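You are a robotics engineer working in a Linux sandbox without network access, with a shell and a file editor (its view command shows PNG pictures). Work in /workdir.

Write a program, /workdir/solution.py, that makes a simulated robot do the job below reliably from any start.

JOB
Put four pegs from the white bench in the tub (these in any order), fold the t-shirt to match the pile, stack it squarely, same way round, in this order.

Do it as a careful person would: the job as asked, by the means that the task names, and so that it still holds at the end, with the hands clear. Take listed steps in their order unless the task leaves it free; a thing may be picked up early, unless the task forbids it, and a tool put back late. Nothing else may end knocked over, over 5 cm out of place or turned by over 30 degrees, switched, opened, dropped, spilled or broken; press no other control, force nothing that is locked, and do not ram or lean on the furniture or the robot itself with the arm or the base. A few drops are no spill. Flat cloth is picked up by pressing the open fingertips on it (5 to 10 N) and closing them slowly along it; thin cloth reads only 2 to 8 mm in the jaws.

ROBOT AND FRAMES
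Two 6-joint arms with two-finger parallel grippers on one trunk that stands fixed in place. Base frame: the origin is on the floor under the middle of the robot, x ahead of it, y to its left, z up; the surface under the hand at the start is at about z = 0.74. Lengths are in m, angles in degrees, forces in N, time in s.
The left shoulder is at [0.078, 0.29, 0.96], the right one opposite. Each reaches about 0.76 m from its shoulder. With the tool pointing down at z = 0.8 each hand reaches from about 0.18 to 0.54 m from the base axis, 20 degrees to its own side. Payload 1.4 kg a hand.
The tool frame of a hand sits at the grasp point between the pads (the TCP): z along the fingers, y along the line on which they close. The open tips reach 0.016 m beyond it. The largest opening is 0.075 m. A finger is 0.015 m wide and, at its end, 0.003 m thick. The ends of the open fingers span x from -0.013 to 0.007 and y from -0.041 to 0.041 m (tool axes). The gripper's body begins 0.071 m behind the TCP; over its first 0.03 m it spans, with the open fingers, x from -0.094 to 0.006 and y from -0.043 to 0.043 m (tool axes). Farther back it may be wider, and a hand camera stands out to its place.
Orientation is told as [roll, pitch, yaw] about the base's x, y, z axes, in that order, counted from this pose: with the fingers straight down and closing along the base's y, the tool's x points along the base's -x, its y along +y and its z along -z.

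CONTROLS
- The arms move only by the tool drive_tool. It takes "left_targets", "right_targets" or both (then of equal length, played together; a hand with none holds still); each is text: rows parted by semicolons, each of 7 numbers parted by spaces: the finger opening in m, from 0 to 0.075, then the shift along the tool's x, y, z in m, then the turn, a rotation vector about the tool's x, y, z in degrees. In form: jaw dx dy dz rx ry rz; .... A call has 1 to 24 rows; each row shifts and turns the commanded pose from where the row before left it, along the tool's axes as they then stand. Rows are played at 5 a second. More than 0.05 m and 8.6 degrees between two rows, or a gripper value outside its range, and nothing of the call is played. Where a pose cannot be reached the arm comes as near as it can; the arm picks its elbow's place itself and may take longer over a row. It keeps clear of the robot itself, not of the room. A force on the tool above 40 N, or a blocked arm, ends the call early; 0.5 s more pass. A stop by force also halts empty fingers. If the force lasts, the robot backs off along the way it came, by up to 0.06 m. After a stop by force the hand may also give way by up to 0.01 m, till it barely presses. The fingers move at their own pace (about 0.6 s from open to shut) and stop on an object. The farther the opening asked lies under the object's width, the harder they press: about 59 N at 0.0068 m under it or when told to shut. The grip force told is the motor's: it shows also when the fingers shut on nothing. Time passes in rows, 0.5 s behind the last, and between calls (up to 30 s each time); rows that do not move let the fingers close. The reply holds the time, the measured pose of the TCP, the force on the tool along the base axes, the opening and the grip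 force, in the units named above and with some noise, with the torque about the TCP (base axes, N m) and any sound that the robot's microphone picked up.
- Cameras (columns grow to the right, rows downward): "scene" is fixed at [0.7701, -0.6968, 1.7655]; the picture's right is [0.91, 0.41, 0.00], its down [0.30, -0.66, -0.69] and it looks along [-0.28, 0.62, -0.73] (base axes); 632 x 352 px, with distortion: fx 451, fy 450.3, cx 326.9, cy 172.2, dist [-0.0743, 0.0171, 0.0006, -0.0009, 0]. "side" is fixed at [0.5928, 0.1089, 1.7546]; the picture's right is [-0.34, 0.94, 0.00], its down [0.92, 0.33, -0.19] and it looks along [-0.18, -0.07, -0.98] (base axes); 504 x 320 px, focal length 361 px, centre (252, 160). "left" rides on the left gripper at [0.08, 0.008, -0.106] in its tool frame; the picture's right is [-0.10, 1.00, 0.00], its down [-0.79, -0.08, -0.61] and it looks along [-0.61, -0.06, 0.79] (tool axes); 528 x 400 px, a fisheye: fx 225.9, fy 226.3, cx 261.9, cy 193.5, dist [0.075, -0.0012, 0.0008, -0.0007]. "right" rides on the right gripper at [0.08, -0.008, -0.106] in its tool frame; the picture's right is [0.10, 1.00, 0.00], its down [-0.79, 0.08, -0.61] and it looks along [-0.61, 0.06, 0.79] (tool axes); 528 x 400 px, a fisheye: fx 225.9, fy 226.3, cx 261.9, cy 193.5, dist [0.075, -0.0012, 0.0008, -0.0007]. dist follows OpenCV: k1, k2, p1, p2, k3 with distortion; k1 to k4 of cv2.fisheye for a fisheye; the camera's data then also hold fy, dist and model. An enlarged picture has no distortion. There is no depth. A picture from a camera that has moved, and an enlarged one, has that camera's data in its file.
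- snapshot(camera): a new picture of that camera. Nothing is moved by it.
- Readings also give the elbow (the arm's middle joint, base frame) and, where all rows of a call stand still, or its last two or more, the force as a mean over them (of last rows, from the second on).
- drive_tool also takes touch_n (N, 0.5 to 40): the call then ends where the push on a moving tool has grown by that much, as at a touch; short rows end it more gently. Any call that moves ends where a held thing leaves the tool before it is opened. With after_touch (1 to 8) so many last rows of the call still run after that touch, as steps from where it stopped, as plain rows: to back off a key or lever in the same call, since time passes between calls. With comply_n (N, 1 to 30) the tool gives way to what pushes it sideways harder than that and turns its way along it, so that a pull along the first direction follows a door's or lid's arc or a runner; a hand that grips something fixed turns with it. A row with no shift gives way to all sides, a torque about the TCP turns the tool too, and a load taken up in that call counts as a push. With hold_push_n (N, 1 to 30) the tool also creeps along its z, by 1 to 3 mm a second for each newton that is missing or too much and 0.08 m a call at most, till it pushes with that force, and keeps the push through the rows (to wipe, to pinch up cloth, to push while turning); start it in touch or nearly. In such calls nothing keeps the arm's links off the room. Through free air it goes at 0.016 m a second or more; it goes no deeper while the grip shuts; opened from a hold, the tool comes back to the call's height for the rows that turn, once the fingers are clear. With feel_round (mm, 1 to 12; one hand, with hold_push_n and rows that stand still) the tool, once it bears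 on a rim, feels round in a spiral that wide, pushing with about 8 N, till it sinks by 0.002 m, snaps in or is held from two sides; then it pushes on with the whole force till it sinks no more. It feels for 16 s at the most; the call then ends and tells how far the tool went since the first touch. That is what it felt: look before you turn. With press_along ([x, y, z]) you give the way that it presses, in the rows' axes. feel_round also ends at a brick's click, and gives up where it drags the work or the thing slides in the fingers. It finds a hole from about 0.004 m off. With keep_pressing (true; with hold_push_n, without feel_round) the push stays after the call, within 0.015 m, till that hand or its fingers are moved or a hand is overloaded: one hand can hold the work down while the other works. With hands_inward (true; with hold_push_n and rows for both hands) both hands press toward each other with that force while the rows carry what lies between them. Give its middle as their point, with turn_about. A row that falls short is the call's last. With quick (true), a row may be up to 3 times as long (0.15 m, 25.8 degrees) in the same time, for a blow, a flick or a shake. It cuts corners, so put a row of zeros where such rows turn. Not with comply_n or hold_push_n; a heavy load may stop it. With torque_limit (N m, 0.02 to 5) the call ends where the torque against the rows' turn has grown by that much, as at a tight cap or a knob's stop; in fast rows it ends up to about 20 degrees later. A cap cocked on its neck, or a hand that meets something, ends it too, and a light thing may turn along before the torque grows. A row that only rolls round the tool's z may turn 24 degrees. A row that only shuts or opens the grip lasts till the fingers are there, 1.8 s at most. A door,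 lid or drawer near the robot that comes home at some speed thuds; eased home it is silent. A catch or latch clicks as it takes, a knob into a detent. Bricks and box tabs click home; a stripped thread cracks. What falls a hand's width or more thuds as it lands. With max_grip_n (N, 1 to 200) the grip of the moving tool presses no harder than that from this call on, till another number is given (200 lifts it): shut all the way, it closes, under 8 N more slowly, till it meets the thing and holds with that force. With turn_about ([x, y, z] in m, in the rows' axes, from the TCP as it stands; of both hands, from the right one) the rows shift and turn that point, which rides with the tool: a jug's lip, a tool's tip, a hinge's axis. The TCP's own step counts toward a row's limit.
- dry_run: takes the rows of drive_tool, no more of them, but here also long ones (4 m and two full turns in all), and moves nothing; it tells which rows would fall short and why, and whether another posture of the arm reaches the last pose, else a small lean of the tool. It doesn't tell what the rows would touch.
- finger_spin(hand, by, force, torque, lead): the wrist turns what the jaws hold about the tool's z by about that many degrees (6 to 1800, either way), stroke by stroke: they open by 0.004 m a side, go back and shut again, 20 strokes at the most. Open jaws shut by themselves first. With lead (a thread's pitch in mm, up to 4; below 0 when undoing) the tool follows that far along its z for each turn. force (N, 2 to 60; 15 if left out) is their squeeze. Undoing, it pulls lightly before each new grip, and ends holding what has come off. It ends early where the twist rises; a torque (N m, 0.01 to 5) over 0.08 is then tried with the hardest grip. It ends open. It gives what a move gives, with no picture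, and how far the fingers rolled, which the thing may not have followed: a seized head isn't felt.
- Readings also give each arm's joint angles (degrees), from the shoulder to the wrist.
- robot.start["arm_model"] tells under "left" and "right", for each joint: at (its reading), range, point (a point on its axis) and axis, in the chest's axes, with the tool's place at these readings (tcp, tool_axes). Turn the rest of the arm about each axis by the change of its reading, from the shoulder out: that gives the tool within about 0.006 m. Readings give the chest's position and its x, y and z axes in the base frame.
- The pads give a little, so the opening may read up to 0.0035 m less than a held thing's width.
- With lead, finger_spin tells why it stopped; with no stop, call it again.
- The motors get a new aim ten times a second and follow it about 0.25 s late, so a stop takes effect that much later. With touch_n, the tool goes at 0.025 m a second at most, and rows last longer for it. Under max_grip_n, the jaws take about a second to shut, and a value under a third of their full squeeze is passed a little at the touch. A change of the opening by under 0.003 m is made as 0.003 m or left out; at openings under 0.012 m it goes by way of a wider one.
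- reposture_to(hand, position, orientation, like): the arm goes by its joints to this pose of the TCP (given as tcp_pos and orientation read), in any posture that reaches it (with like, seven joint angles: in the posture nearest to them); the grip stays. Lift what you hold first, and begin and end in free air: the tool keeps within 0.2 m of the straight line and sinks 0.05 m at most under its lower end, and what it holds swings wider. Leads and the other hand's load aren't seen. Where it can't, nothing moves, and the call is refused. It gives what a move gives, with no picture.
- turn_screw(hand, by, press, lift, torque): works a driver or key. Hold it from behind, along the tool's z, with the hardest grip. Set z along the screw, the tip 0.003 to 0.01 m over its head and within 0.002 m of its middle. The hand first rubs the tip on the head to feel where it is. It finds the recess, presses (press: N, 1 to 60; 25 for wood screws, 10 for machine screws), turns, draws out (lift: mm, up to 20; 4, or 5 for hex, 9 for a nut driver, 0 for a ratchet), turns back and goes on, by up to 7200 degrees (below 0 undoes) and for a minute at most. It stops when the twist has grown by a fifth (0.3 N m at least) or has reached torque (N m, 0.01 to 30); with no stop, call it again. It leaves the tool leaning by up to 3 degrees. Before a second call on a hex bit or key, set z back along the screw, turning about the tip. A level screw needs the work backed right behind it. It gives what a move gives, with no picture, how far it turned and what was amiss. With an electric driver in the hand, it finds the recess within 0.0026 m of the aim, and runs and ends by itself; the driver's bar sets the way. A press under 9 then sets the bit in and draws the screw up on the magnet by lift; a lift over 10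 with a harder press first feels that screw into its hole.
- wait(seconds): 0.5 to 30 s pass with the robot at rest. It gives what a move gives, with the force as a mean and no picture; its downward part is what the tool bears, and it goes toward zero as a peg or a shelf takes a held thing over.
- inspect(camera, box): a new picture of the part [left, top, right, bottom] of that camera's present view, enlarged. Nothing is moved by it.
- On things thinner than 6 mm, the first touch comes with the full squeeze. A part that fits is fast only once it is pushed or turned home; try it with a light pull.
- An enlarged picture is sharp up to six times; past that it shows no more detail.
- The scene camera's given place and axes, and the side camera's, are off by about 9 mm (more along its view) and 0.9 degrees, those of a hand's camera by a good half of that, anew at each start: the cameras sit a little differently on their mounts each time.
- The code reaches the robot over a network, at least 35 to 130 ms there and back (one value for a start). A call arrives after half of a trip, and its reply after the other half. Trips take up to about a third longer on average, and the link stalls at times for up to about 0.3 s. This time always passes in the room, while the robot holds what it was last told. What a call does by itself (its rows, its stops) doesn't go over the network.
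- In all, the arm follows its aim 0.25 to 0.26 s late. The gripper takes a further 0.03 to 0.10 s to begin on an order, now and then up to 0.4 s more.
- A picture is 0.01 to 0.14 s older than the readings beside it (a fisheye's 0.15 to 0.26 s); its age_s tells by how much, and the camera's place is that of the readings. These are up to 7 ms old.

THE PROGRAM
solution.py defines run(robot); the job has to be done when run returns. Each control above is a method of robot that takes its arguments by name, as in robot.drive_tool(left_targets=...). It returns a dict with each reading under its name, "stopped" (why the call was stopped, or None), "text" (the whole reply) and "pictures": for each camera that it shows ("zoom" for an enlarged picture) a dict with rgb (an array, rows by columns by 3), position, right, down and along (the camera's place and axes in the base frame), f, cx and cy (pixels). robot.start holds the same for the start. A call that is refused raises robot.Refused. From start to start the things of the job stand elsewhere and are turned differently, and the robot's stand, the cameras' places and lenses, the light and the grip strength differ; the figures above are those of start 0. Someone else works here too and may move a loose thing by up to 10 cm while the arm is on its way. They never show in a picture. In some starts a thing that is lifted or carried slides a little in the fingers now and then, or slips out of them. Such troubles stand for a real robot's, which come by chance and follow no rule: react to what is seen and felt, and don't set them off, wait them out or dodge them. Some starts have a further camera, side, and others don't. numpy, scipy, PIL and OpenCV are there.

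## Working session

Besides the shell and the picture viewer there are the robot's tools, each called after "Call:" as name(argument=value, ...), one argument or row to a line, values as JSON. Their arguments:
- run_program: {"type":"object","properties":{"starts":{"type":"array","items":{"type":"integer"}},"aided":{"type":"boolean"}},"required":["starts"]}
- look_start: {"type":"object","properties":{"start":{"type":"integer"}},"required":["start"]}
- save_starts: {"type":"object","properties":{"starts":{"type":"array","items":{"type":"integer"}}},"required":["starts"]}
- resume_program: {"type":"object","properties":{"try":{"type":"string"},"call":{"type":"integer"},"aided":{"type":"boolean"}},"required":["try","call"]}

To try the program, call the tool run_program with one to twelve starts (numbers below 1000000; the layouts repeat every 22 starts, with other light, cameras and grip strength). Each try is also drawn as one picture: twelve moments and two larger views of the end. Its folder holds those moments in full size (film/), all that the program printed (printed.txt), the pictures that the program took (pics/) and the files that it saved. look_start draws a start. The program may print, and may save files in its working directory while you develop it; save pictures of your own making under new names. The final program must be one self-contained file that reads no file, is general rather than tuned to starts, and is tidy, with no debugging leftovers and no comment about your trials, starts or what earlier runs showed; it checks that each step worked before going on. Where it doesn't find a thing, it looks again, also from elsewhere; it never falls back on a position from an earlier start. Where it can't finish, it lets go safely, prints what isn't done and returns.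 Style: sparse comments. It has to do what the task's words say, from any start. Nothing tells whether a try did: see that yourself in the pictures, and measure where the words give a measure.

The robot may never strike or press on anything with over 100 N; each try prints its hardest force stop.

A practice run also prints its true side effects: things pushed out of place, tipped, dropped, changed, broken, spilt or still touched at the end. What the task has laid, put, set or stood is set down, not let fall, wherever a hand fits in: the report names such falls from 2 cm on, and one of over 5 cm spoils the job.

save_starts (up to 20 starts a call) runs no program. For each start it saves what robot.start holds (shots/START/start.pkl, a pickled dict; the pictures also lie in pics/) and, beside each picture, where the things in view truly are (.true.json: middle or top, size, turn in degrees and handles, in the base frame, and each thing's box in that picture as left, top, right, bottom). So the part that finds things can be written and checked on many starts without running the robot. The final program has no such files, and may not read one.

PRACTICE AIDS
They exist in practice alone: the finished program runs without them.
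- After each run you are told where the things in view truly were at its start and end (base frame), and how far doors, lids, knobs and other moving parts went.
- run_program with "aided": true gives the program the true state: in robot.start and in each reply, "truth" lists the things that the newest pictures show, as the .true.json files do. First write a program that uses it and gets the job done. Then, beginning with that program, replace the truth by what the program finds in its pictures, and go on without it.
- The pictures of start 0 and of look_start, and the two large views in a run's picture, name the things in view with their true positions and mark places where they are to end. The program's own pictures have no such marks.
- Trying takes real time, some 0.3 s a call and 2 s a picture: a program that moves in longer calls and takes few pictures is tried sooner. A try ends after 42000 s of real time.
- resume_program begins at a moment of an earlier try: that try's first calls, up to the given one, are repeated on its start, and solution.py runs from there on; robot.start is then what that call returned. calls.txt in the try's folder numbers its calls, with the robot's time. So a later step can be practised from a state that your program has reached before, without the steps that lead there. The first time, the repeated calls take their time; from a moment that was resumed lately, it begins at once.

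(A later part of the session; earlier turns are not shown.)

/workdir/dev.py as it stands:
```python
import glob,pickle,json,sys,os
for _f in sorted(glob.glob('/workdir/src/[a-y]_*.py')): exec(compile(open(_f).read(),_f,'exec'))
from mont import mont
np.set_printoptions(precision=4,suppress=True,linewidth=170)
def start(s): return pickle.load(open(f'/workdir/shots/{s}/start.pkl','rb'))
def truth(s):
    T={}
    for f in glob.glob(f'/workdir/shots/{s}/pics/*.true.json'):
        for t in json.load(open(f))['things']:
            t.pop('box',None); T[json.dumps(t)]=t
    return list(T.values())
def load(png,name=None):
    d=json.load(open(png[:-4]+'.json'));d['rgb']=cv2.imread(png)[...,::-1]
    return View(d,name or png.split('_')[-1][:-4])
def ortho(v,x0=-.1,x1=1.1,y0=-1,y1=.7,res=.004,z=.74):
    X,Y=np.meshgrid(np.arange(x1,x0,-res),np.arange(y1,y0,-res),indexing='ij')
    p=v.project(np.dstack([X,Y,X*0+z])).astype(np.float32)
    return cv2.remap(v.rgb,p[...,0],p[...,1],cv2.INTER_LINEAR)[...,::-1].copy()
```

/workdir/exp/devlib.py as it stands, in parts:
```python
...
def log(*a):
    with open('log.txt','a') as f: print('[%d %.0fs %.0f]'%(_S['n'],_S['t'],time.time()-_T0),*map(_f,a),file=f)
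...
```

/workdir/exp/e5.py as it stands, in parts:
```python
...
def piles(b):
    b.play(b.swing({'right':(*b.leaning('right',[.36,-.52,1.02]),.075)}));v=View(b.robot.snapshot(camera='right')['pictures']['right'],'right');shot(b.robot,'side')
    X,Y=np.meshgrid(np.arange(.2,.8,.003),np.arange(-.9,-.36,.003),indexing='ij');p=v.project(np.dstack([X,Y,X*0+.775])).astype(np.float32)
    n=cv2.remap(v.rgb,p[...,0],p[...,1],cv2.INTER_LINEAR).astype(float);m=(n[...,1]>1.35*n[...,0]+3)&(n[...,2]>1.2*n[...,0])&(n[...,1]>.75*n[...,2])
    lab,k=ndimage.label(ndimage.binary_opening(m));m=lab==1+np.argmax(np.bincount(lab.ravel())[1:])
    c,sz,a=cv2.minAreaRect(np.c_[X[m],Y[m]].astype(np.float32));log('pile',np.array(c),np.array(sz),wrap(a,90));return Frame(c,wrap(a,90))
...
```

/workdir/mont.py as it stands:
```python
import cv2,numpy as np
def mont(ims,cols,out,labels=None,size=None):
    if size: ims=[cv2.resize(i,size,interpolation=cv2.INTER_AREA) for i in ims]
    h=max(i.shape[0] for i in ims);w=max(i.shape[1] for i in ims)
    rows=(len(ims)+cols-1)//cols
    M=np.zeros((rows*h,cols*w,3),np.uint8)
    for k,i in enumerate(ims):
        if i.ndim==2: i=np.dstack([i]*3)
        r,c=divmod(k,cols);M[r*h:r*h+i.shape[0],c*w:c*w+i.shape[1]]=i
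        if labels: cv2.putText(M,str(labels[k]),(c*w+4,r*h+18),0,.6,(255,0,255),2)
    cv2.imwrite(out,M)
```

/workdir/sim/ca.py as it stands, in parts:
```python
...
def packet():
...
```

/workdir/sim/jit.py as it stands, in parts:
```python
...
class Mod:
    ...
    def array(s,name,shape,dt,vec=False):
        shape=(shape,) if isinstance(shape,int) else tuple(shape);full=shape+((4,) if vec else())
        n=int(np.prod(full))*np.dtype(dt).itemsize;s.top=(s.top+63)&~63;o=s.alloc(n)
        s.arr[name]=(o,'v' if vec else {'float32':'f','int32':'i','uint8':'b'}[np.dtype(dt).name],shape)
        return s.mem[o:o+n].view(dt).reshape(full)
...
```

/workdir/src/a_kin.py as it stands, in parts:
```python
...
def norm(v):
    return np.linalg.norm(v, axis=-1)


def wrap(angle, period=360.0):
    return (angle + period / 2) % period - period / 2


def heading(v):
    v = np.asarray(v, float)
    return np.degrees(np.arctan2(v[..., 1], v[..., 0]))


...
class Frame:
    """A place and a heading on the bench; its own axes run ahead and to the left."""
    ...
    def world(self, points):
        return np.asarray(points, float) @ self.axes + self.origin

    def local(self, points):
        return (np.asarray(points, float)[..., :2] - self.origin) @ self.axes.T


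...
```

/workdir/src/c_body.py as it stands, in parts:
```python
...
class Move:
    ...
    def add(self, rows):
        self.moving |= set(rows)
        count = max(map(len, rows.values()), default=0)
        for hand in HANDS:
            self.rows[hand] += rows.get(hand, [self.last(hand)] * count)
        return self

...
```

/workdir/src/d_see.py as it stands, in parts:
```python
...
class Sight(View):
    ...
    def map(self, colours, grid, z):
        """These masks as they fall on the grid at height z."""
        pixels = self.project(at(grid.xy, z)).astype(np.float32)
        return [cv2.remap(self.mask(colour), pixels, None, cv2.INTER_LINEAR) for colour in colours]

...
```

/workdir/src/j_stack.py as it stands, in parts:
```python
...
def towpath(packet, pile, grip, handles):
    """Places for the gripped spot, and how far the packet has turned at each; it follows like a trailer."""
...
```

```bash
cd /workdir; export OPENBLAS_NUM_THREADS=1; cat > tmp/tr.py <<'E'
exec(open('/workdir/dev.py').read())
import re
V={'over':0}
np.set_printoptions(precision=3,suppress=True,linewidth=200)
P={}
for d in sorted(glob.glob('runs/0[12]*_start*/log.txt')):
    s=int(d.split('start')[1].split('/')[0])%22
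    L=[l for l in open(d) if 'seen' in l and "'pile'" in l]
    if len(L)>3:
        n=[float(x) for x in re.findall(r'-?\d+\.?\d*',L[3].split("'pile'")[1])];P[s]=n[:3]
print(sorted(P.items()));pickle.dump(P,open('tmp/piles.pkl','wb'))
grip=np.array([-.093,-.07])
def metrics(packet,pile,h):
    track,turns=towpath(packet,pile,grip,h)
    c=np.array([pile.local(Frame(t,packet.yaw+a).world([-.119,.102]-grip)) for t,a in zip(track,turns)])
    k=np.argmax(c[:,1]<.102);x=np.interp(.102,c[[k,k-1],1],c[[k,k-1],0])
    steer=wrap(heading(np.diff(track,axis=0))-(packet.yaw+heading(grip)+(turns[1:]+turns[:-1])/2))
    return x,norm(track-[.078,-.29]).max(),steer.min(),steer.max()
for k in (12,15,13,14,4,1):
    pile=Frame(P[k][:2],P[k][2]);packet=Frame((.42,.08),93);print(k,P[k])
    for a in (.25,.35,.45,.55,.65,.75):
        print('  ',a,[('%.3f %.2f %d %d'%metrics(packet,pile,(a,b))) for b in (.1,.15,.2,.25,.3)])
E
python3 - < tmp/tr.py
```

```text
[(0, [0.449, -0.592, -16.0]), (1, [0.46, -0.51, 11.0]), (2, [0.535, -0.454, 18.0]), (4, [0.526, -0.528, 0.0]), (5, [0.4, -0.602, 16.0]), (6, [0.443, -0.449, 13.0]), (7, [0.366, -0.564, -9.0]), (8, [0.365, -0.627, -29.0]), (9, [0.486, -0.593, 15.0]), (10, [0.486, -0.545, 33.0]), (11, [0.471, -0.615, 0.0]), (12, [0.51, -0.419, -24.0]), (13, [0.439, -0.519, -22.0]), (14, [0.473, -0.637, -15.0]), (15, [0.583, -0.483, -12.0]), (16, [0.396, -0.524, 9.0]), (17, [0.433, -0.587, 10.0]), (18, [0.384, -0.478, 15.0]), (19, [0.474, -0.515, 6.0]), (20, [0.497, -0.476, 19.0]), (21, [0.473, -0.422, 19.0])]
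12 [0.51, -0.419, -24.0]
   0.25 ['-0.189 0.53 -86 -5', '-0.174 0.54 -82 -6', '-0.159 0.54 -77 -6', '-0.143 0.55 -72 -6', '-0.127 0.56 -68 -6']
   0.35 ['-0.177 0.53 -85 -7', '-0.163 0.54 -80 -7', '-0.148 0.54 -75 -7', '-0.133 0.55 -70 -7', '-0.118 0.57 -66 -7']
   0.45 ['-0.165 0.53 -84 -9', '-0.151 0.54 -79 -9', '-0.137 0.55 -73 -9', '-0.122 0.56 -68 -8', '-0.107 0.57 -64 -6']
   0.55 ['-0.151 0.53 -83 -11', '-0.138 0.54 -77 -10', '-0.125 0.55 -70 -8', '-0.111 0.56 -66 -7', '-0.096 0.58 -62 -5']
   0.65 ['-0.137 0.53 -82 -8', '-0.125 0.54 -74 -7', '-0.112 0.56 -67 -6', '-0.099 0.57 -62 -5', '-0.085 0.59 -61 -4']
   0.75 ['-0.123 0.54 -79 -6', '-0.111 0.56 -70 -5', '-0.099 0.57 -63 -4', '-0.087 0.58 -61 -4', '-0.074 0.60 -60 -3']
15 [0.583, -0.483, -12.0]
   0.25 ['-0.160 0.63 -85 -4', '-0.144 0.63 -80 -4', '-0.127 0.63 -73 -4', '-0.110 0.64 -67 -4', '-0.093 0.64 -63 -4']
   0.35 ['-0.152 0.63 -84 -5', '-0.136 0.63 -78 -5', '-0.119 0.63 -71 -5', '-0.103 0.64 -65 -4', '-0.086 0.65 -61 -3']
   0.45 ['-0.143 0.62 -83 -7', '-0.127 0.63 -76 -6', '-0.111 0.63 -69 -5', '-0.095 0.64 -63 -4', '-0.078 0.65 -59 -2']
   0.55 ['-0.133 0.62 -82 -7', '-0.117 0.63 -74 -6', '-0.102 0.63 -65 -4', '-0.086 0.65 -61 -3', '-0.070 0.66 -57 -1']
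   0.65 ['-0.122 0.62 -79 -5', '-0.107 0.63 -70 -4', '-0.092 0.64 -62 -3', '-0.076 0.65 -58 -2', '-0.060 0.67 -57 -1']
   0.75 ['-0.109 0.62 -76 -4', '-0.096 0.64 -65 -3', '-0.081 0.65 -59 -2', '-0.066 0.66 -58 -1', '-0.051 0.68 -58 0']
13 [0.439, -0.519, -22.0]
   0.25 ['-0.141 0.50 -85 -5', '-0.125 0.51 -79 -6', '-0.110 0.51 -72 -7', '-0.094 0.52 -65 -7', '-0.078 0.52 -59 -8']
   0.35 ['-0.130 0.50 -84 -8', '-0.115 0.50 -77 -9', '-0.100 0.51 -70 -9', '-0.084 0.52 -62 -9', '-0.070 0.53 -56 -9']
   0.45 ['-0.118 0.50 -82 -11', '-0.104 0.50 -75 -11', '-0.089 0.51 -67 -11', '-0.075 0.52 -58 -11', '-0.061 0.53 -52 -10']
   0.55 ['-0.107 0.50 -81 -14', '-0.093 0.50 -72 -13', '-0.079 0.52 -63 -11', '-0.065 0.53 -54 -10', '-0.052 0.54 -48 -8']
   0.65 ['-0.094 0.50 -77 -10', '-0.080 0.51 -67 -9', '-0.067 0.53 -57 -8', '-0.054 0.54 -48 -7', '-0.041 0.56 -45 -6']
   0.75 ['-0.080 0.52 -72 -8', '-0.067 0.53 -61 -7', '-0.054 0.54 -50 -6', '-0.042 0.56 -43 -5', '-0.031 0.57 -43 -5']
14 [0.473, -0.637, -15.0]
   0.25 ['-0.124 0.61 -83 -4', '-0.108 0.60 -76 -5', '-0.092 0.60 -68 -6', '-0.078 0.60 -59 -6', '-0.065 0.61 -51 -6']
   0.35 ['-0.115 0.60 -82 -6', '-0.100 0.60 -73 -7', '-0.085 0.60 -65 -7', '-0.072 0.60 -56 -8', '-0.059 0.61 -47 -8']
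   0.45 ['-0.106 0.59 -79 -9', '-0.092 0.60 -70 -9', '-0.078 0.60 -61 -9', '-0.065 0.60 -51 -9', '-0.054 0.61 -44 -8']
   0.55 ['-0.097 0.59 -76 -11', '-0.083 0.59 -66 -10', '-0.070 0.60 -55 -9', '-0.059 0.61 -46 -7', '-0.054 0.62 -40 -6']
   0.65 ['-0.086 0.58 -71 -8', '-0.074 0.59 -59 -7', '-0.064 0.60 -49 -6', '-0.058 0.61 -40 -5', '-0.064 0.63 -37 -4']
   0.75 ['-0.078 0.59 -62 -6', '-0.068 0.60 -50 -5', '-0.061 0.62 -40 -5', '-0.071 0.63 -36 -4', '-0.105 0.64 -37 -3']
4 [0.526, -0.528, 0.0]
   0.25 ['-0.115 0.58 -83 -5', '-0.102 0.58 -76 -5', '-0.089 0.58 -68 -6', '-0.077 0.58 -60 -6', '-0.066 0.58 -52 -6']
   0.35 ['-0.108 0.58 -82 -6', '-0.095 0.58 -74 -7', '-0.083 0.57 -65 -8', '-0.072 0.58 -56 -8', '-0.062 0.58 -48 -7']
   0.45 ['-0.101 0.57 -80 -9', '-0.089 0.57 -70 -9', '-0.077 0.57 -60 -9', '-0.066 0.58 -51 -8', '-0.057 0.59 -44 -6']
   0.55 ['-0.093 0.57 -76 -10', '-0.081 0.57 -65 -9', '-0.070 0.58 -55 -7', '-0.060 0.59 -45 -6', '-0.052 0.60 -41 -4']
   0.65 ['-0.084 0.56 -70 -7', '-0.073 0.57 -58 -6', '-0.062 0.58 -47 -5', '-0.053 0.59 -41 -4', '-0.047 0.61 -40 -3']
   0.75 ['-0.073 0.57 -60 -5', '-0.063 0.58 -48 -5', '-0.053 0.60 -40 -4', '-0.045 0.61 -41 -3', '-0.109 0.62 -43 -2']
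1 [0.46, -0.51, 11.0]
   0.25 ['-0.097 0.50 -79 -5', '-0.089 0.50 -70 -6', '-0.082 0.50 -60 -8', '-0.078 0.50 -51 -9', '-0.076 0.50 -43 -10']
   0.35 ['-0.093 0.50 -76 -8', '-0.087 0.50 -65 -9', '-0.081 0.50 -55 -10', '-0.078 0.50 -46 -11', '-0.079 0.50 -38 -12']
   0.45 ['-0.090 0.50 -70 -11', '-0.085 0.50 -58 -12', '-0.080 0.50 -48 -13', '-0.082 0.50 -39 -13', '-0.089 0.50 -31 -11']
   0.55 ['-0.087 0.50 -60 -14', '-0.085 0.50 -48 -12', '-0.086 0.50 -38 -11', '-0.094 0.50 -31 -9', '-0.106 0.51 -27 -8']
   0.65 ['-0.088 0.50 -45 -10', '-0.090 0.50 -35 -9', '-0.101 0.51 -27 -8', '-0.111 0.52 -28 -7', '-0.114 0.53 -30 -5']
   0.75 ['-0.102 0.51 -27 -8', '-0.112 0.52 -28 -7', '-0.115 0.53 -30 -6', '-0.117 0.54 -33 -5', '-0.118 0.55 -36 -4']
```

```bash
cd /workdir; head -24 runs/027_start241/log.txt | cut -c1-260; cat src/d_see.py
```

```text
[0 0s 0] variant {'limit': 7800, 'lax': 1.5}
[0 0s 0] STEP Bench.get_bearings loose
[5 2s 6] seen [['tub', array([0.769, 0.443]), 58], ['pile', array([ 0.441, -0.414]), 23]] 0.6646
[5 2s 7] pegs [[array([0.555, 0.3  ]), 9], [array([0.251, 0.494]), 90], [array([0.477, 0.213]), 135], [array([0.452, 0.532]), 45]]
[34 37s 73] seen [['tub', array([0.769, 0.443]), 58], ['pile', array([ 0.443, -0.414]), 22]] 0.6824
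[34 37s 74] bias [array([ 0.203,  0.541, -1.297, -3.511, -1.637,  2.368]), array([-1.407,  0.495,  0.165, -1.393,  0.604, -1.478])]
[34 37s 74] edge [0.16 0.  ] 0.0 50
[34 37s 74] seen [['tub', array([0.793, 0.436]), 56], ['pile', array([ 0.473, -0.422]), 19]] 0.8783
[38 37s 80] seen [['tub', array([0.793, 0.436]), 56], ['pile', array([ 0.473, -0.422]), 19]] 0.8784
[38 37s 80] pegs [[array([0.576, 0.294]), -180], [array([0.499, 0.213]), 135], [array([0.278, 0.494]), 90], [array([0.479, 0.529]), 45]]
[38 37s 80] STEP Pegs.store_one loose
[38 37s 81] FAIL the tub cannot be reached
[42 37s 84] seen [['tub', array([0.793, 0.436]), 56], ['pile', array([ 0.473, -0.422]), 19]] 0.8821
[42 37s 84] pegs [[array([0.576, 0.294]), -180], [array([0.499, 0.213]), 135], [array([0.278, 0.493]), 90], [array([0.479, 0.529]), 45]]
[42 37s 84] STEP Pegs.store_one loose
[42 37s 85] FAIL the tub cannot be reached
[46 37s 90] seen [['tub', array([0.793, 0.436]), 58], ['pile', array([ 0.473, -0.422]), 19]] 0.8785
[46 37s 90] pegs [[array([0.576, 0.294]), -180], [array([0.5  , 0.213]), 135], [array([0.278, 0.494]), 90], [array([0.479, 0.529]), 45]]
[46 37s 90] STEP Pegs.store_one loose
[46 37s 90] FAIL the tub cannot be reached
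[50 37s 96] seen [['tub', array([0.794, 0.435]), 56], ['pile', array([ 0.473, -0.422]), 19]] 0.8774
[50 37s 96] pegs [[array([0.579, 0.294]), 0], [array([0.499, 0.213]), 135], [array([0.278, 0.493]), 90], [array([0.479, 0.529]), 45]]
[50 37s 96] STEP Pegs.store_one loose
[50 37s 97] FAIL the tub cannot be reached
# ---------------------------------------------------------------- seeing

COLOURS = {
    "cloth": lambda r, g, b: (g > 1.3 * r + 0.015) & (b > 1.2 * r) & (g > 0.78 * b),
    "red": lambda r, g, b: (r > 1.55 * g + 0.03) & (r > 1.5 * b) & (g - b < 0.33 * (r - g)),
    "yellow": lambda r, g, b: (b < 0.58 * g - 0.012) & (g > 0.62 * r) & (r > 0.95 * g),
    "ochre": lambda r, g, b: (b < 0.8 * g - 0.012) & (r > 0.92 * g) & (r < 1.3 * g) & (g > 0.35),
    "floor": lambda r, g, b: (r > 1.2 * g + 0.01) & (g > 1.12 * b),
    "white": lambda r, g, b: (g > 0.4) & (r < 1.2 * g) & (g < 1.15 * r) & (g < 1.3 * b) & (b < 1.2 * g),
}
MARK_HEIGHT = {"peg": BENCH + 0.008, "tub": BENCH + 0.028, "print": BENCH + 0.04}

Mark = namedtuple("Mark", "kind frame ray")
Outline = namedtuple("Outline", "points normals")
Match = namedtuple("Match", "score frame found")


class Grid:
    """A metric raster over a part of the bench."""

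    def __init__(self, low, high, step):
        self.low, self.step = np.array(low, float), step
        self.xy = np.dstack(np.meshgrid(*(np.arange(a, b, step) for a, b in zip(low, high)), indexing="ij"))

    def sample(self, image, points):
        cells = np.moveaxis((np.asarray(points) - self.low) / self.step, -1, 0)
        return ndimage.map_coordinates(image.astype(np.float32), cells.reshape(2, -1), order=1).reshape(cells.shape[1:])

    def within(self, frame, half):
        return (abs(frame.local(self.xy)) < half).all(-1)

    def blobs(self, mask, least):
        """The connected parts of a mask that have at least this area, the largest first."""
        _, labels, stats, _ = cv2.connectedComponentsWithStats(mask.astype(np.uint8))
        areas = stats[:, cv2.CC_STAT_AREA] * self.step ** 2
        return [labels == k for k in np.argsort(-areas) if k and areas[k] >= least]

    def outline(self, mask):
        rings = cv2.findContours(mask.astype(np.uint8), cv2.RETR_EXTERNAL, cv2.CHAIN_APPROX_NONE)[0]
        ring = self.low + max(rings, key=len)[:, 0, ::-1] * self.step
        points, normals = outline_of(ndimage.gaussian_filter1d(ring, 1, axis=0, mode="wrap"))
        return Outline(points + normals * self.step / 2, normals)


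def morph(mask, operation, cells):
    disc = cv2.getStructuringElement(cv2.MORPH_ELLIPSE, (2 * cells + 1,) * 2)
    return cv2.morphologyEx(mask.astype(np.uint8), operation, disc) > 0


def filled(mask, convex=False):
    solid = np.zeros(mask.shape, np.uint8)
    for ring in cv2.findContours(mask.astype(np.uint8), cv2.RETR_EXTERNAL, cv2.CHAIN_APPROX_SIMPLE)[0]:
        cv2.fillPoly(solid, [cv2.convexHull(ring) if convex else ring], 1)
    return solid > 0


def box_of(points):
    """The least rectangle round the points: a frame along its length, and its size."""
    centre, size, angle = cv2.minAreaRect(np.float32(points))
    return Frame(centre, angle + 90 * (size[0] < size[1])), np.sort(size)[::-1]


def corners_of(half):
    return np.array([[1, 1], [-1, 1], [-1, -1], [1, -1]]) * half


def outline_of(polygon):
    """Points a centimetre apart along a closed line, anticlockwise, with outward normals."""
    ring = np.vstack([polygon, polygon[:1]])
    if cv2.contourArea(np.float32(ring), True) < 0:
        ring = ring[::-1]
    along = np.r_[0, np.cumsum(norm(np.diff(ring, axis=0)))]
    marks = np.linspace(0, along[-1], max(int(along[-1] / 0.01), 4), endpoint=False)
    points = np.c_[np.interp(marks, along, ring[:, 0]), np.interp(marks, along, ring[:, 1])]
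    return Outline(points, way(heading(np.roll(points, -1, 0) - np.roll(points, 1, 0)) - 90))


def settle(outline, shape, frame):
    """Slides a shape onto those stretches of an outline that nearly agree with it."""
    tree = cKDTree(np.c_[shape.points, 0.02 * shape.normals])
    for reach in (0.03, 0.022, 0.016, 0.014, 0.014):
        points = frame.local(outline.points)
        gap, near = tree.query(np.c_[points, 0.02 * outline.normals @ frame.axes.T])
        normals, weight = shape.normals[near], np.maximum(1 - (gap / reach) ** 2, 0)
        slope = np.c_[normals, points[:, 0] * normals[:, 1] - points[:, 1] * normals[:, 0]] * weight[:, None]
        miss = ((points - shape.points[near]) * normals).sum(1)
        step = np.linalg.solve(slope.T @ slope + np.diag([0.3, 0.3, 0.01]), slope.T @ (miss * weight))
        frame = Frame(frame.world(step[:2]), frame.yaw + np.degrees(step[2]))
    ring = np.float32(shape.points)
    strays = sum(cv2.pointPolygonTest(ring, point, True) < -0.018 for point in points.tolist())
    seen = cKDTree(np.c_[points, 0.02 * outline.normals @ frame.axes.T]).query(tree.data)[0] < 0.017
    return Match(0.01 * (np.maximum(1 - (gap / 0.02) ** 2, 0).sum() - 0.5 * strays), frame, seen)


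def matches(outline, shape, count=8):
    """The best ways to lay a shape on an outline, by letting edges of like direction vote."""
    centre, middle = outline.points.mean(0), shape.points.mean(0)
    turns = np.round((heading(outline.normals)[:, None] - heading(shape.normals)) / 4).astype(int)
    turns = (turns[..., None] + np.arange(-2, 3)) % 90
    turned = np.array([Frame((0, 0), 4 * k).world(shape.points - middle) for k in range(90)])
    cells = (outline.points - centre)[:, None, None] - turned[turns, np.arange(len(shape.points))[:, None]]
    cells = np.round(cells / 0.01).astype(int) + 32
    keep = ((cells >= 0) & (cells < 64)).all(-1)
    votes = np.bincount((turns * 4096 + cells[..., 0] * 64 + cells[..., 1])[keep], minlength=90 * 4096)
    votes = cv2.blur(votes.reshape(-1, 64).astype(np.float32), (3, 3)).reshape(90, 64, 64)
    found = []
    for _ in range(count):
        k, i, j = np.unravel_index(votes.argmax(), votes.shape)
        votes[np.arange(k - 3, k + 4) % 90, max(i - 5, 0):i + 6, max(j - 5, 0):j + 6] = 0
        guess = Frame(centre + 0.01 * np.array([i - 32, j - 32]), 4 * k)
        found.append(settle(outline, shape, Frame(guess.world(-middle), guess.yaw)))
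    return sorted(found, key=lambda match: -match.score)


class Sight(View):
    """A picture together with the arms' posture, sorted into colours."""

    def __init__(self, picture, name, body):
        super().__init__(picture, name)
        self.joints, self.jaws = {h: body.joints(h) for h in HANDS}, {h: body.width(h) for h in HANDS}
        pos, axes = body.reading(name) if name in HANDS else (np.zeros(3), np.eye(3))
        self.mount = axes.T @ (self.pos - pos), axes.T @ self.axes
        self.seat = name, name in HANDS and abs(self.joints[name] - PARK).max() < 4
        self.masks = {}
        patch = self.project(at(Grid((0.3, -0.65), (0.8, 0.4), 0.02).xy, BENCH))
        patch = self.rgb[tuple(patch[self.inside(patch)].astype(int).T[::-1])]
        patch = patch if len(patch) > 20 else self.rgb[::8, ::8].reshape(-1, 3)
        white = np.median(patch[patch.min(1) >= np.percentile(patch.min(1), 80)], 0)
        self.colour = np.moveaxis(self.rgb / np.float32(np.maximum(white, 1)), -1, 0)
        self.masks["clear"] = self.unhidden(body)

    def unhidden(self, body):
        """Where neither an arm, the trunk nor a shelf over the bench is in the way."""
        clear = np.ones(self.rgb.shape[:2], np.float32)
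        ring = way(np.arange(0, 360, 30))
        edge = outline_of(corners_of(TRUNK_HALF - 0.02)).points
        shapes = [np.vstack([at(edge, z) for z in TRUNK_HEIGHTS])]
        for hand in HANDS:
            balls = body.arm[hand].balls(self.joints[hand], self.jaws[hand])
            if hand == self.name:
                pos, axes = body.reading(hand)
                finger = np.array([[-0.004, 0.022], [0.005, 0.022], [0.034, -0.05], [0.022, -0.1], [-0.004, -0.15]])
                finger = finger + [self.jaws[hand] / 2, 0]
                for part in (finger, finger * [-1, 1], np.vstack([finger[2:], finger[:1:-1] * [-1, 1]])):
                    shapes.append(pos + 0.006 * axes[:, 0] + outline_of(part).points @ axes[:, 1:].T)
                balls = balls[:9]
            for ball in balls:
                ray = unit(ball[:3] - self.pos)
                across = unit(np.cross(ray, [0.6, 0.8, 0.01]))
                shapes.append(ball[:3] + (ball[3] + 0.015) * ring @ [across, np.cross(ray, across)])
        brown = morph((self.mask("floor") + self.mask("yellow") > 0) & (self.name not in HANDS), cv2.MORPH_CLOSE, 2)
        for ring in cv2.findContours(brown.astype(np.uint8), cv2.RETR_EXTERNAL, cv2.CHAIN_APPROX_SIMPLE)[0]:
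            spots = np.float32(self.ground(ring[:, 0]))
            if spots[:, 0].min() > 0.4 and cv2.contourArea(spots) > 0.05 and not self.inside(ring, 1).all():
                cv2.fillPoly(clear, [ring], 0)
                cv2.fillPoly(self.mask("yellow"), [ring], 0)
        for pixels in map(self.project, shapes):
            pixels = pixels[pixels[:, 0] > -9e3]
            if len(pixels) > 2:
                cv2.fillConvexPoly(clear, cv2.convexHull(np.int32(pixels)), 0)
        return clear

    def mask(self, colour):
        if colour not in self.masks:
            if colour == "garment":
                mask = filled(morph(self.mask("cloth"), cv2.MORPH_CLOSE, 1))
            elif colour == "tub":
                mask = filled(morph(self.mask("yellow"), cv2.MORPH_CLOSE, 2), convex=True)
            elif colour == "print":
                mask = self.mask("ochre") * filled(morph(self.mask("cloth"), cv2.MORPH_CLOSE, 2), convex=True)
            elif colour == "peg":
                mask = self.mask("red") > self.mask("tub")
            else:
                mask = COLOURS[colour](*self.colour)
            self.masks[colour] = mask.astype(np.float32)
        return self.masks[colour]

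    def map(self, colours, grid, z):
        """These masks as they fall on the grid at height z."""
        pixels = self.project(at(grid.xy, z)).astype(np.float32)
        return [cv2.remap(self.mask(colour), pixels, None, cv2.INTER_LINEAR) for colour in colours]

    def marks(self, kinds=tuple(MARK_HEIGHT)):
        """The pegs, the tub and the yellow of a shirt's print, where they are wholly in view."""
        found = []
        for kind in kinds:
            mask = morph(self.mask(kind), cv2.MORPH_CLOSE, 2).astype(np.uint8)
            for ring in cv2.findContours(mask, cv2.RETR_EXTERNAL, cv2.CHAIN_APPROX_NONE)[0]:
                ring = ring[:, 0]
                if len(ring) < 14 or not self.inside(ring, 2).all() or not self.mask("clear")[tuple(ring.T[::-1])].all():
                    continue
                hull = self.ground(cv2.convexHull(ring)[:, 0], MARK_HEIGHT[kind])
                box, (length, width) = box_of(hull)
                fits = {"peg": 0.05 < length < 0.115 and 0.007 < width < 0.048,
                        "tub": 0.11 < length < 0.22 and 0.085 < width < 0.19,
                        "print": 0.09 < length < 0.18 and 0.018 < width < 0.06}[kind]
                if fits and 0.1 < box.origin[0] < 0.9 and abs(box.origin[1]) < 0.8 \
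                        and self.local_rays(ring)[:, 2].min() > 0.52:
                    mass = cv2.moments(np.float32(hull * 1000))
                    centre = np.array([mass["m10"], mass["m01"]]) / mass["m00"] / 1000
                    yaw = heading([mass["mu20"] - mass["mu02"], 2 * mass["mu11"]]) / 2
                    found.append(Mark(kind, Frame(centre, yaw), unit(at(centre, MARK_HEIGHT[kind]) - self.pos) @ self.axes))
        return found


def footprint(sights, colour, grid, heights, unseen=0.0):
    """How surely each cell has the colour at all these heights; steep views count the most."""
    total, weights = unseen * 1e-6, 1e-6
    for sight in sights:
        shown, clear = np.min([sight.map((colour, "clear"), grid, z) for z in heights], 0)
        slant = ((grid.xy - sight.pos[:2]) ** 2).sum(-1) / (sight.pos[2] - BENCH) ** 2
        weight = (clear > 0.99) / (0.15 + slant)
        total, weights = total + shown * weight, weights + weight
    return total / weights


class Eyes:
    """Takes pictures, and works out from shared marks where the cameras and the hands truly are."""

    def __init__(self, body):
        self.body = body
        self.cameras = [name for name in ("side", "scene") + HANDS if name in body.now["pictures"]]
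        self.errors, self.mounts = {}, {}

    def camera_pose(self, name, joints, mount, error):
        pos, axes = self.body.arm[name].forward(joints) if name in HANDS else (np.zeros(3), np.eye(3))
        return pos + axes @ (mount[0] + error[3:]), axes @ mount[1] @ turn(error[:3])

    def correct(self, sight):
        error = self.errors.get(sight.seat, np.zeros(6))
        sight.pos, sight.axes = self.camera_pose(sight.name, sight.joints.get(sight.name), sight.mount, error)
        return sight

    def look(self, name):
        self.body.call("snapshot", camera=name)
        keep(name, self.body.now)  #DEV
        sight = Sight(self.body.now["pictures"][name], name, self.body)
        self.mounts[name] = sight.mount
        return self.correct(sight)

    def overview(self):
        return [self.look(name) for name in self.cameras]

    def postures(self, hand, low, high, count):
        """Free postures of one arm with its hand inside a box, and where its camera is in each."""
        arm, dice = self.body.arm[hand], np.random.default_rng(0)
        pos = dice.uniform(low, high, (count, 3))
        out = arm.bearing(pos)
        axes = facing(out + dice.uniform(-100, 100, count), dice.uniform(0, 55, count), out + dice.normal(0, 25, count))
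        joints, room = arm.solve(pos, axes)
        joints = joints[room.min(1) > 8]
        joints = joints[np.minimum(*self.body.gaps({hand: joints}, dict.fromkeys(HANDS, OPEN))[hand]).min(1) > 0.045]
        return joints, *self.camera_pose(hand, joints, self.mounts[hand], np.zeros(6))

    def viewpoints(self, hand, marks, count):
        """Unlike working postures of one arm from which its camera sees many of the marks."""
        middle, half = np.array([0.45, 0.075 * SIGN[hand], 0.99]), np.array([0.2, 0.275, 0.11])
        joints, pos, axes = self.postures(hand, middle - half, middle + half, 1500)
        lines = (marks - pos[:, None]) @ axes
        x, y, z = np.moveaxis(unit(lines), -1, 0)
        worth = (((z > 0.66) & (y > -0.62) & (y < 0.5 * abs(x) - 0.28)) / np.sqrt(norm(lines))).sum(1) + 0.01
        chosen, novelty = [], np.full(len(joints), 90.0)
        for _ in range(count):
            chosen.append(joints[np.argmax(worth * novelty ** 2)])
            novelty = np.minimum(novelty, norm(joints - chosen[-1]))
        return sorted(chosen, key=lambda q: -q[5])

    def lookout(self, hand, point):
        """The posture from which a hand's camera sees all round a point, most steeply and closely."""
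        joints, pos, axes = self.postures(hand, point + [-0.2, -0.2, 0.22], point + [0.2, 0.2, 0.42], 12000)
        if not len(joints):
            raise Failure("the hand cannot get there to look")
        ring = at(point[:2] + 0.165 * way(np.arange(0, 360, 20)), point[2])
        x, y, _ = np.moveaxis(unit((ring - pos[:, None]) @ axes), -1, 0)
        hidden = np.max([-0.68 - y, y - 0.8 * abs(x) + 0.13, abs(x) - 0.8, 0 * x], (0, 2))
        return joints[np.argmin(3 * hidden + norm(pos[:, :2] - point[:2]) + 0.3 * pos[:, 2])]

    def pair_marks(self, sights, reach):
        """Tells which marks in these pictures are the same thing."""
        things, sightings = [], []
        for sight in sights:
            marks = sight.marks()
            shifts = [xy - m.frame.origin for m in marks for kind, xy in things if kind == m.kind]
            shifts = np.array([shift for shift in shifts if norm(shift) < reach] or [np.zeros(2)])
            agreement = np.maximum(0.035 - norm(shifts[:, None] - shifts), 0).sum(1)
            shift = shifts[np.argmax(agreement - 0.1 * norm(shifts))]
            for mark in marks:
                gaps = [norm(xy - mark.frame.origin - shift) + (kind != mark.kind) for kind, xy in things]
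                number = int(np.argmin(gaps + [0.045]))
                if number == len(things):
                    things.append((mark.kind, mark.frame.origin + shift))
                sightings.append((sight, number, mark.ray))
        return things, sightings

    def calibrate(self, sights):
        """Fits the joints' offsets, the cameras' seats and the marks' places to all sightings at once."""
        for reach in (0.1, 0.02):
            things, sightings = self.pair_marks(sights, reach)
            if len(sightings) < len(things) + 6:
                raise Failure("too few things are in view to calibrate on")
            groups = {}
            for sight, number, ray in sightings:
                groups.setdefault(sight.seat, []).append((sight, sight.joints.get(sight.name, 0), number, ray))
            groups = {seat: [np.array(column) for column in zip(*rows)] for seat, rows in groups.items()}
            places = np.array([at(xy, MARK_HEIGHT[kind]) for kind, xy in things])
            spread = np.concatenate([[1.0, 1.4, 1.6, 2.1, 1.4, 2.1] * 2]
                                    + [np.repeat([0.4, 0.003] if name in HANDS else [0.55, 0.007], 3) for name, _ in groups]
                                    + [[0.05, 0.05, 0.001 if kind == "peg" else 0.004] for kind, _ in things])

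            def misfit(x):
                bias, errors, shifts = np.split(x * spread, [12, 12 + 6 * len(groups)])
                self.errors = dict(zip(groups, errors.reshape(-1, 6)))
                for hand, offsets in zip(HANDS, bias.reshape(2, 6)):
                    self.body.arm[hand].bias = offsets
                parts = [x]
                for seat, (seen_in, joints, numbers, rays) in groups.items():
                    pos, axes = self.camera_pose(seat[0], joints, seen_in[0].mount, self.errors[seat])
                    lines = (places + shifts.reshape(-1, 3))[numbers] - pos
                    blur = np.array([0.001 if things[k][0] == "peg" else 0.003 for k in numbers])
                    miss = (unit(lines) - apply(axes, rays)) / np.hypot(0.002, blur / norm(lines))[:, None]
                    parts.append((miss / (1 + (miss ** 2).sum(1, keepdims=True) / 9) ** 0.35).ravel())
                return np.concatenate(parts)

            misfit(optimize.least_squares(misfit, np.zeros(len(spread)), max_nfev=60).x)
            for sight in sights:
                self.correct(sight)
```

```bash
cd /workdir; cat tmp/hk.py; cat src/b_cam.py; grep -l rec.pkl tmp/*.py
```

```text
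exec(open('/workdir/dev.py').read())
import time
np.set_printoptions(precision=3,suppress=True,linewidth=200)
log=print;_S={};V={}
class R: start=dict(pickle.load(open('runs/026_start123/rec.pkl','rb'))[0],pictures={})
Move.play=lambda s,**k:print('   rows',len(s.rows['left']))
J=Job(R);B=J.bench;B.tub=Frame((.48,.38),0)
for h in HANDS: J.body.aim[h]=PARK
for h,p,y in(('left',(.176,.206),77),('left',(.17,.1),90),('left',(.17,.29),100),('left',(.18,.2),10),('right',(.216,-.087),128),('right',(.18,-.2),60),('left',(.2,.206),50),('left',(.22,.206),77),('left',(.24,.206),77),('left',(.72,.2),77)):
    peg=Frame(p,y);t=time.time();a=J.pegs.transfer(h,peg);b=J.pegs.transfer(h,peg,np.array([.45,.12]));print(h,p,y,a and a.cost,b and(b.cost,b.poses[h][2][1][:,2]))
    try: J.pegs.hook(h,peg)
    except Failure as e: print(e)
    print('   t',round(time.time()-t,1))
# ---------------------------------------------------------------- cameras

class View:
    """One picture with its lens and its (correctable) pose."""

    def __init__(self, picture, name):
        self.name = name
        self.rgb = np.ascontiguousarray(picture["rgb"], np.uint8)
        self.pos = np.array(picture["position"], float)
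        axes = np.array([picture["right"], picture["down"], picture["along"]], float).T
        self.axes = Rotation.from_matrix(axes).as_matrix()
        self.focal = np.array([picture["f"], picture.get("fy", picture["f"])], float)
        self.centre = np.array([picture["cx"], picture["cy"]], float) - 0.5
        self.model = picture.get("model")
        self.dist = np.array(picture.get("dist", np.zeros(5)), float)
        self.size = np.array(self.rgb.shape[1::-1])

    def _bend(self, xy):
        k, r2 = self.dist, (xy ** 2).sum(-1, keepdims=True)
        x, y = xy[..., :1], xy[..., 1:]
        shear = np.concatenate([2 * k[2] * x * y + k[3] * (r2 + 2 * x * x),
                                k[2] * (r2 + 2 * y * y) + 2 * k[3] * x * y], -1)
        return xy * (1 + r2 * (k[0] + r2 * (k[1] + r2 * k[4]))) + shear

    def _spread(self, angle):
        k, a2 = self.dist, angle ** 2
        return angle * (1 + a2 * (k[0] + a2 * (k[1] + a2 * (k[2] + a2 * k[3]))))

    def project(self, points):
        c = (np.asarray(points, float) - self.pos) @ self.axes
        if self.model == "fisheye":
            r = norm(c[..., :2])[..., None] + 1e-12
            angle = np.arctan2(r, c[..., 2:])
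            xy, seen = c[..., :2] / r * self._spread(angle), angle < 1.05
        else:
            xy = c[..., :2] / np.maximum(c[..., 2:], 1e-6)
            seen = norm(xy)[..., None] < 1.6
            xy = self._bend(np.clip(xy, -2, 2))
        return np.where(seen, xy * self.focal + self.centre, -1e4)

    def local_rays(self, pixels):
        goal = (np.asarray(pixels, float) - self.centre) / self.focal
        if self.model == "fisheye":
            r = norm(goal)[..., None] + 1e-12
            table = np.linspace(0, 1.5, 300)
            angle = np.interp(r, self._spread(table), table)
            return np.concatenate([goal / r * np.sin(angle), np.cos(angle)], -1)
        xy = goal.copy()
        for _ in range(10):
            xy += goal - self._bend(xy)
        return unit(np.concatenate([xy, np.ones_like(xy[..., :1])], -1))

    def ground(self, pixels, z=BENCH):
        rays = self.local_rays(pixels) @ self.axes.T
        return (self.pos + rays * ((z - self.pos[2]) / np.minimum(rays[..., 2], -1e-3))[..., None])[..., :2]

    def inside(self, pixels, border=0):
        return ((pixels >= border) & (pixels <= self.size - 1 - border)).all(-1)
tmp/c1.py
tmp/c2.py
tmp/hf2.py
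tmp/hk.py
tmp/st.py
tmp/tk.py
```

View /workdir/runs/027_start241/pics/000_scene.png

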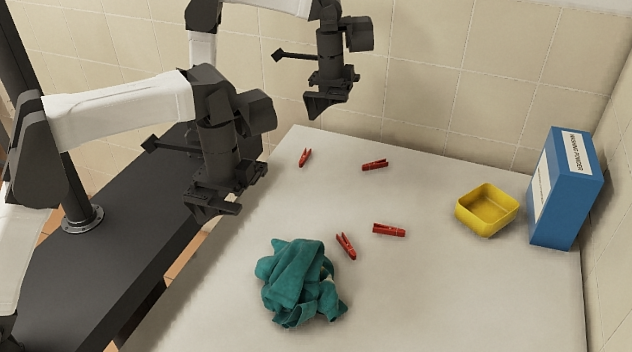

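```bash
cd /workdir; export OPENBLAS_NUM_THREADS=1; cat tmp/c2.py | head -30; cat > tmp/ce.py <<'E'
exec(open('/workdir/dev.py').read())
import re
np.set_printoptions(precision=3,suppress=True,linewidth=200)
T={}
for s in sorted(map(int,os.listdir('shots'))):
    for t in truth(s): T.setdefault(s%22,{}).setdefault(t['name'],set()).add(tuple(t['centre'][:2]))
print({k:len(v) for k,v in T[21].items()},T[21])
for d in sorted(glob.glob('runs/02[467]_*/log.txt')):
    s=int(d.split('start')[1].split('/')[0]);L=open(d).read().split('\n')
    P=np.array([p for k,v in T[s%22].items() if 'peg' in k for p in v]);tub=np.array([p for k,v in T[s%22].items() if 'tub' in k for p in v])
    ls=[l for l in L if '] pegs [' in l][:2];ts=[l for l in L if "] seen [['tub" in l][:3:2]
    out=[]
    for l in ls:
        Q=np.array([[float(x) for x in m.split(',')] for m in re.findall(r'array\(\[(.*?)\]\)',l)])
        if len(Q)and len(P): out.append(np.median([q-P[norm(P-q).argmin()] for q in Q],0))
    for l in ts:
        q=np.array([float(x) for x in re.findall(r'array\(\[(.*?)\]\)',l)[0].split(',')]);out.append(q-tub[0])
    print(s,s%22,*out,[l.split('bias')[1].replace('array','') for l in L if 'bias' in l][0][:55])
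E
python3 - < tmp/ce.py
```

```text
exec(open('/workdir/dev.py').read())
import time
def log(*a): pass
def keep(*a): pass
def setup(s,run='012'):
    st,rec=pickle.load(open(f'/workdir/runs/{run}_start{s}/rec.pkl','rb'))
    if run<'014': PARK[:]=[40,-28,56,81,84,98]
    class R: start=dict(st,pictures={c:0 for c,_,_ in rec})
    b=Body(R);B=Bench(b);S=[]
    for c,now,p in rec: b.now=now;S.append(Sight(p,c,b))
    return b,B,S
def calibrated(s,run='013'):
    b,B,S=setup(s,run);f=f'/workdir/tmp/cal_{run}_{s}.pkl'
    if not os.path.exists(f):
        B.eyes.calibrate(S[16:20]+S[4:16]);pickle.dump((B.eyes.errors,[b.arm[h].bias for h in HANDS]),open(f,'wb'))
    B.eyes.errors,(b.arm['left'].bias,b.arm['right'].bias)=pickle.load(open(f,'rb'))
    for v in S: B.eyes.correct(v)
    B.sights=S[16:20];return b,B,STraceback (most recent call last):
  File "<stdin>", line 6, in <module>
KeyError: 'centre'
```

```bash
cd /workdir; export OPENBLAS_NUM_THREADS=1; sed -i "s/for t in truth(s): T.setdefault/for t in [t for t in truth(s) if 'centre' in t]: T.setdefault/" tmp/ce.py; python3 - < tmp/ce.py
```

```text
{'peg': 6, 'teal t-shirt': 2} {'peg': {(0.257, 0.503), (0.557, 0.308), (0.456, 0.541), (0.478, 0.226), (0.256, 0.503), (0.478, 0.225)}, 'teal t-shirt': {(0.417, 0.088), (0.416, 0.088)}}Traceback (most recent call last):
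  File "<stdin>", line 17, in <module>
IndexError: index 0 is out of bounds for axis 0 with size 0
```

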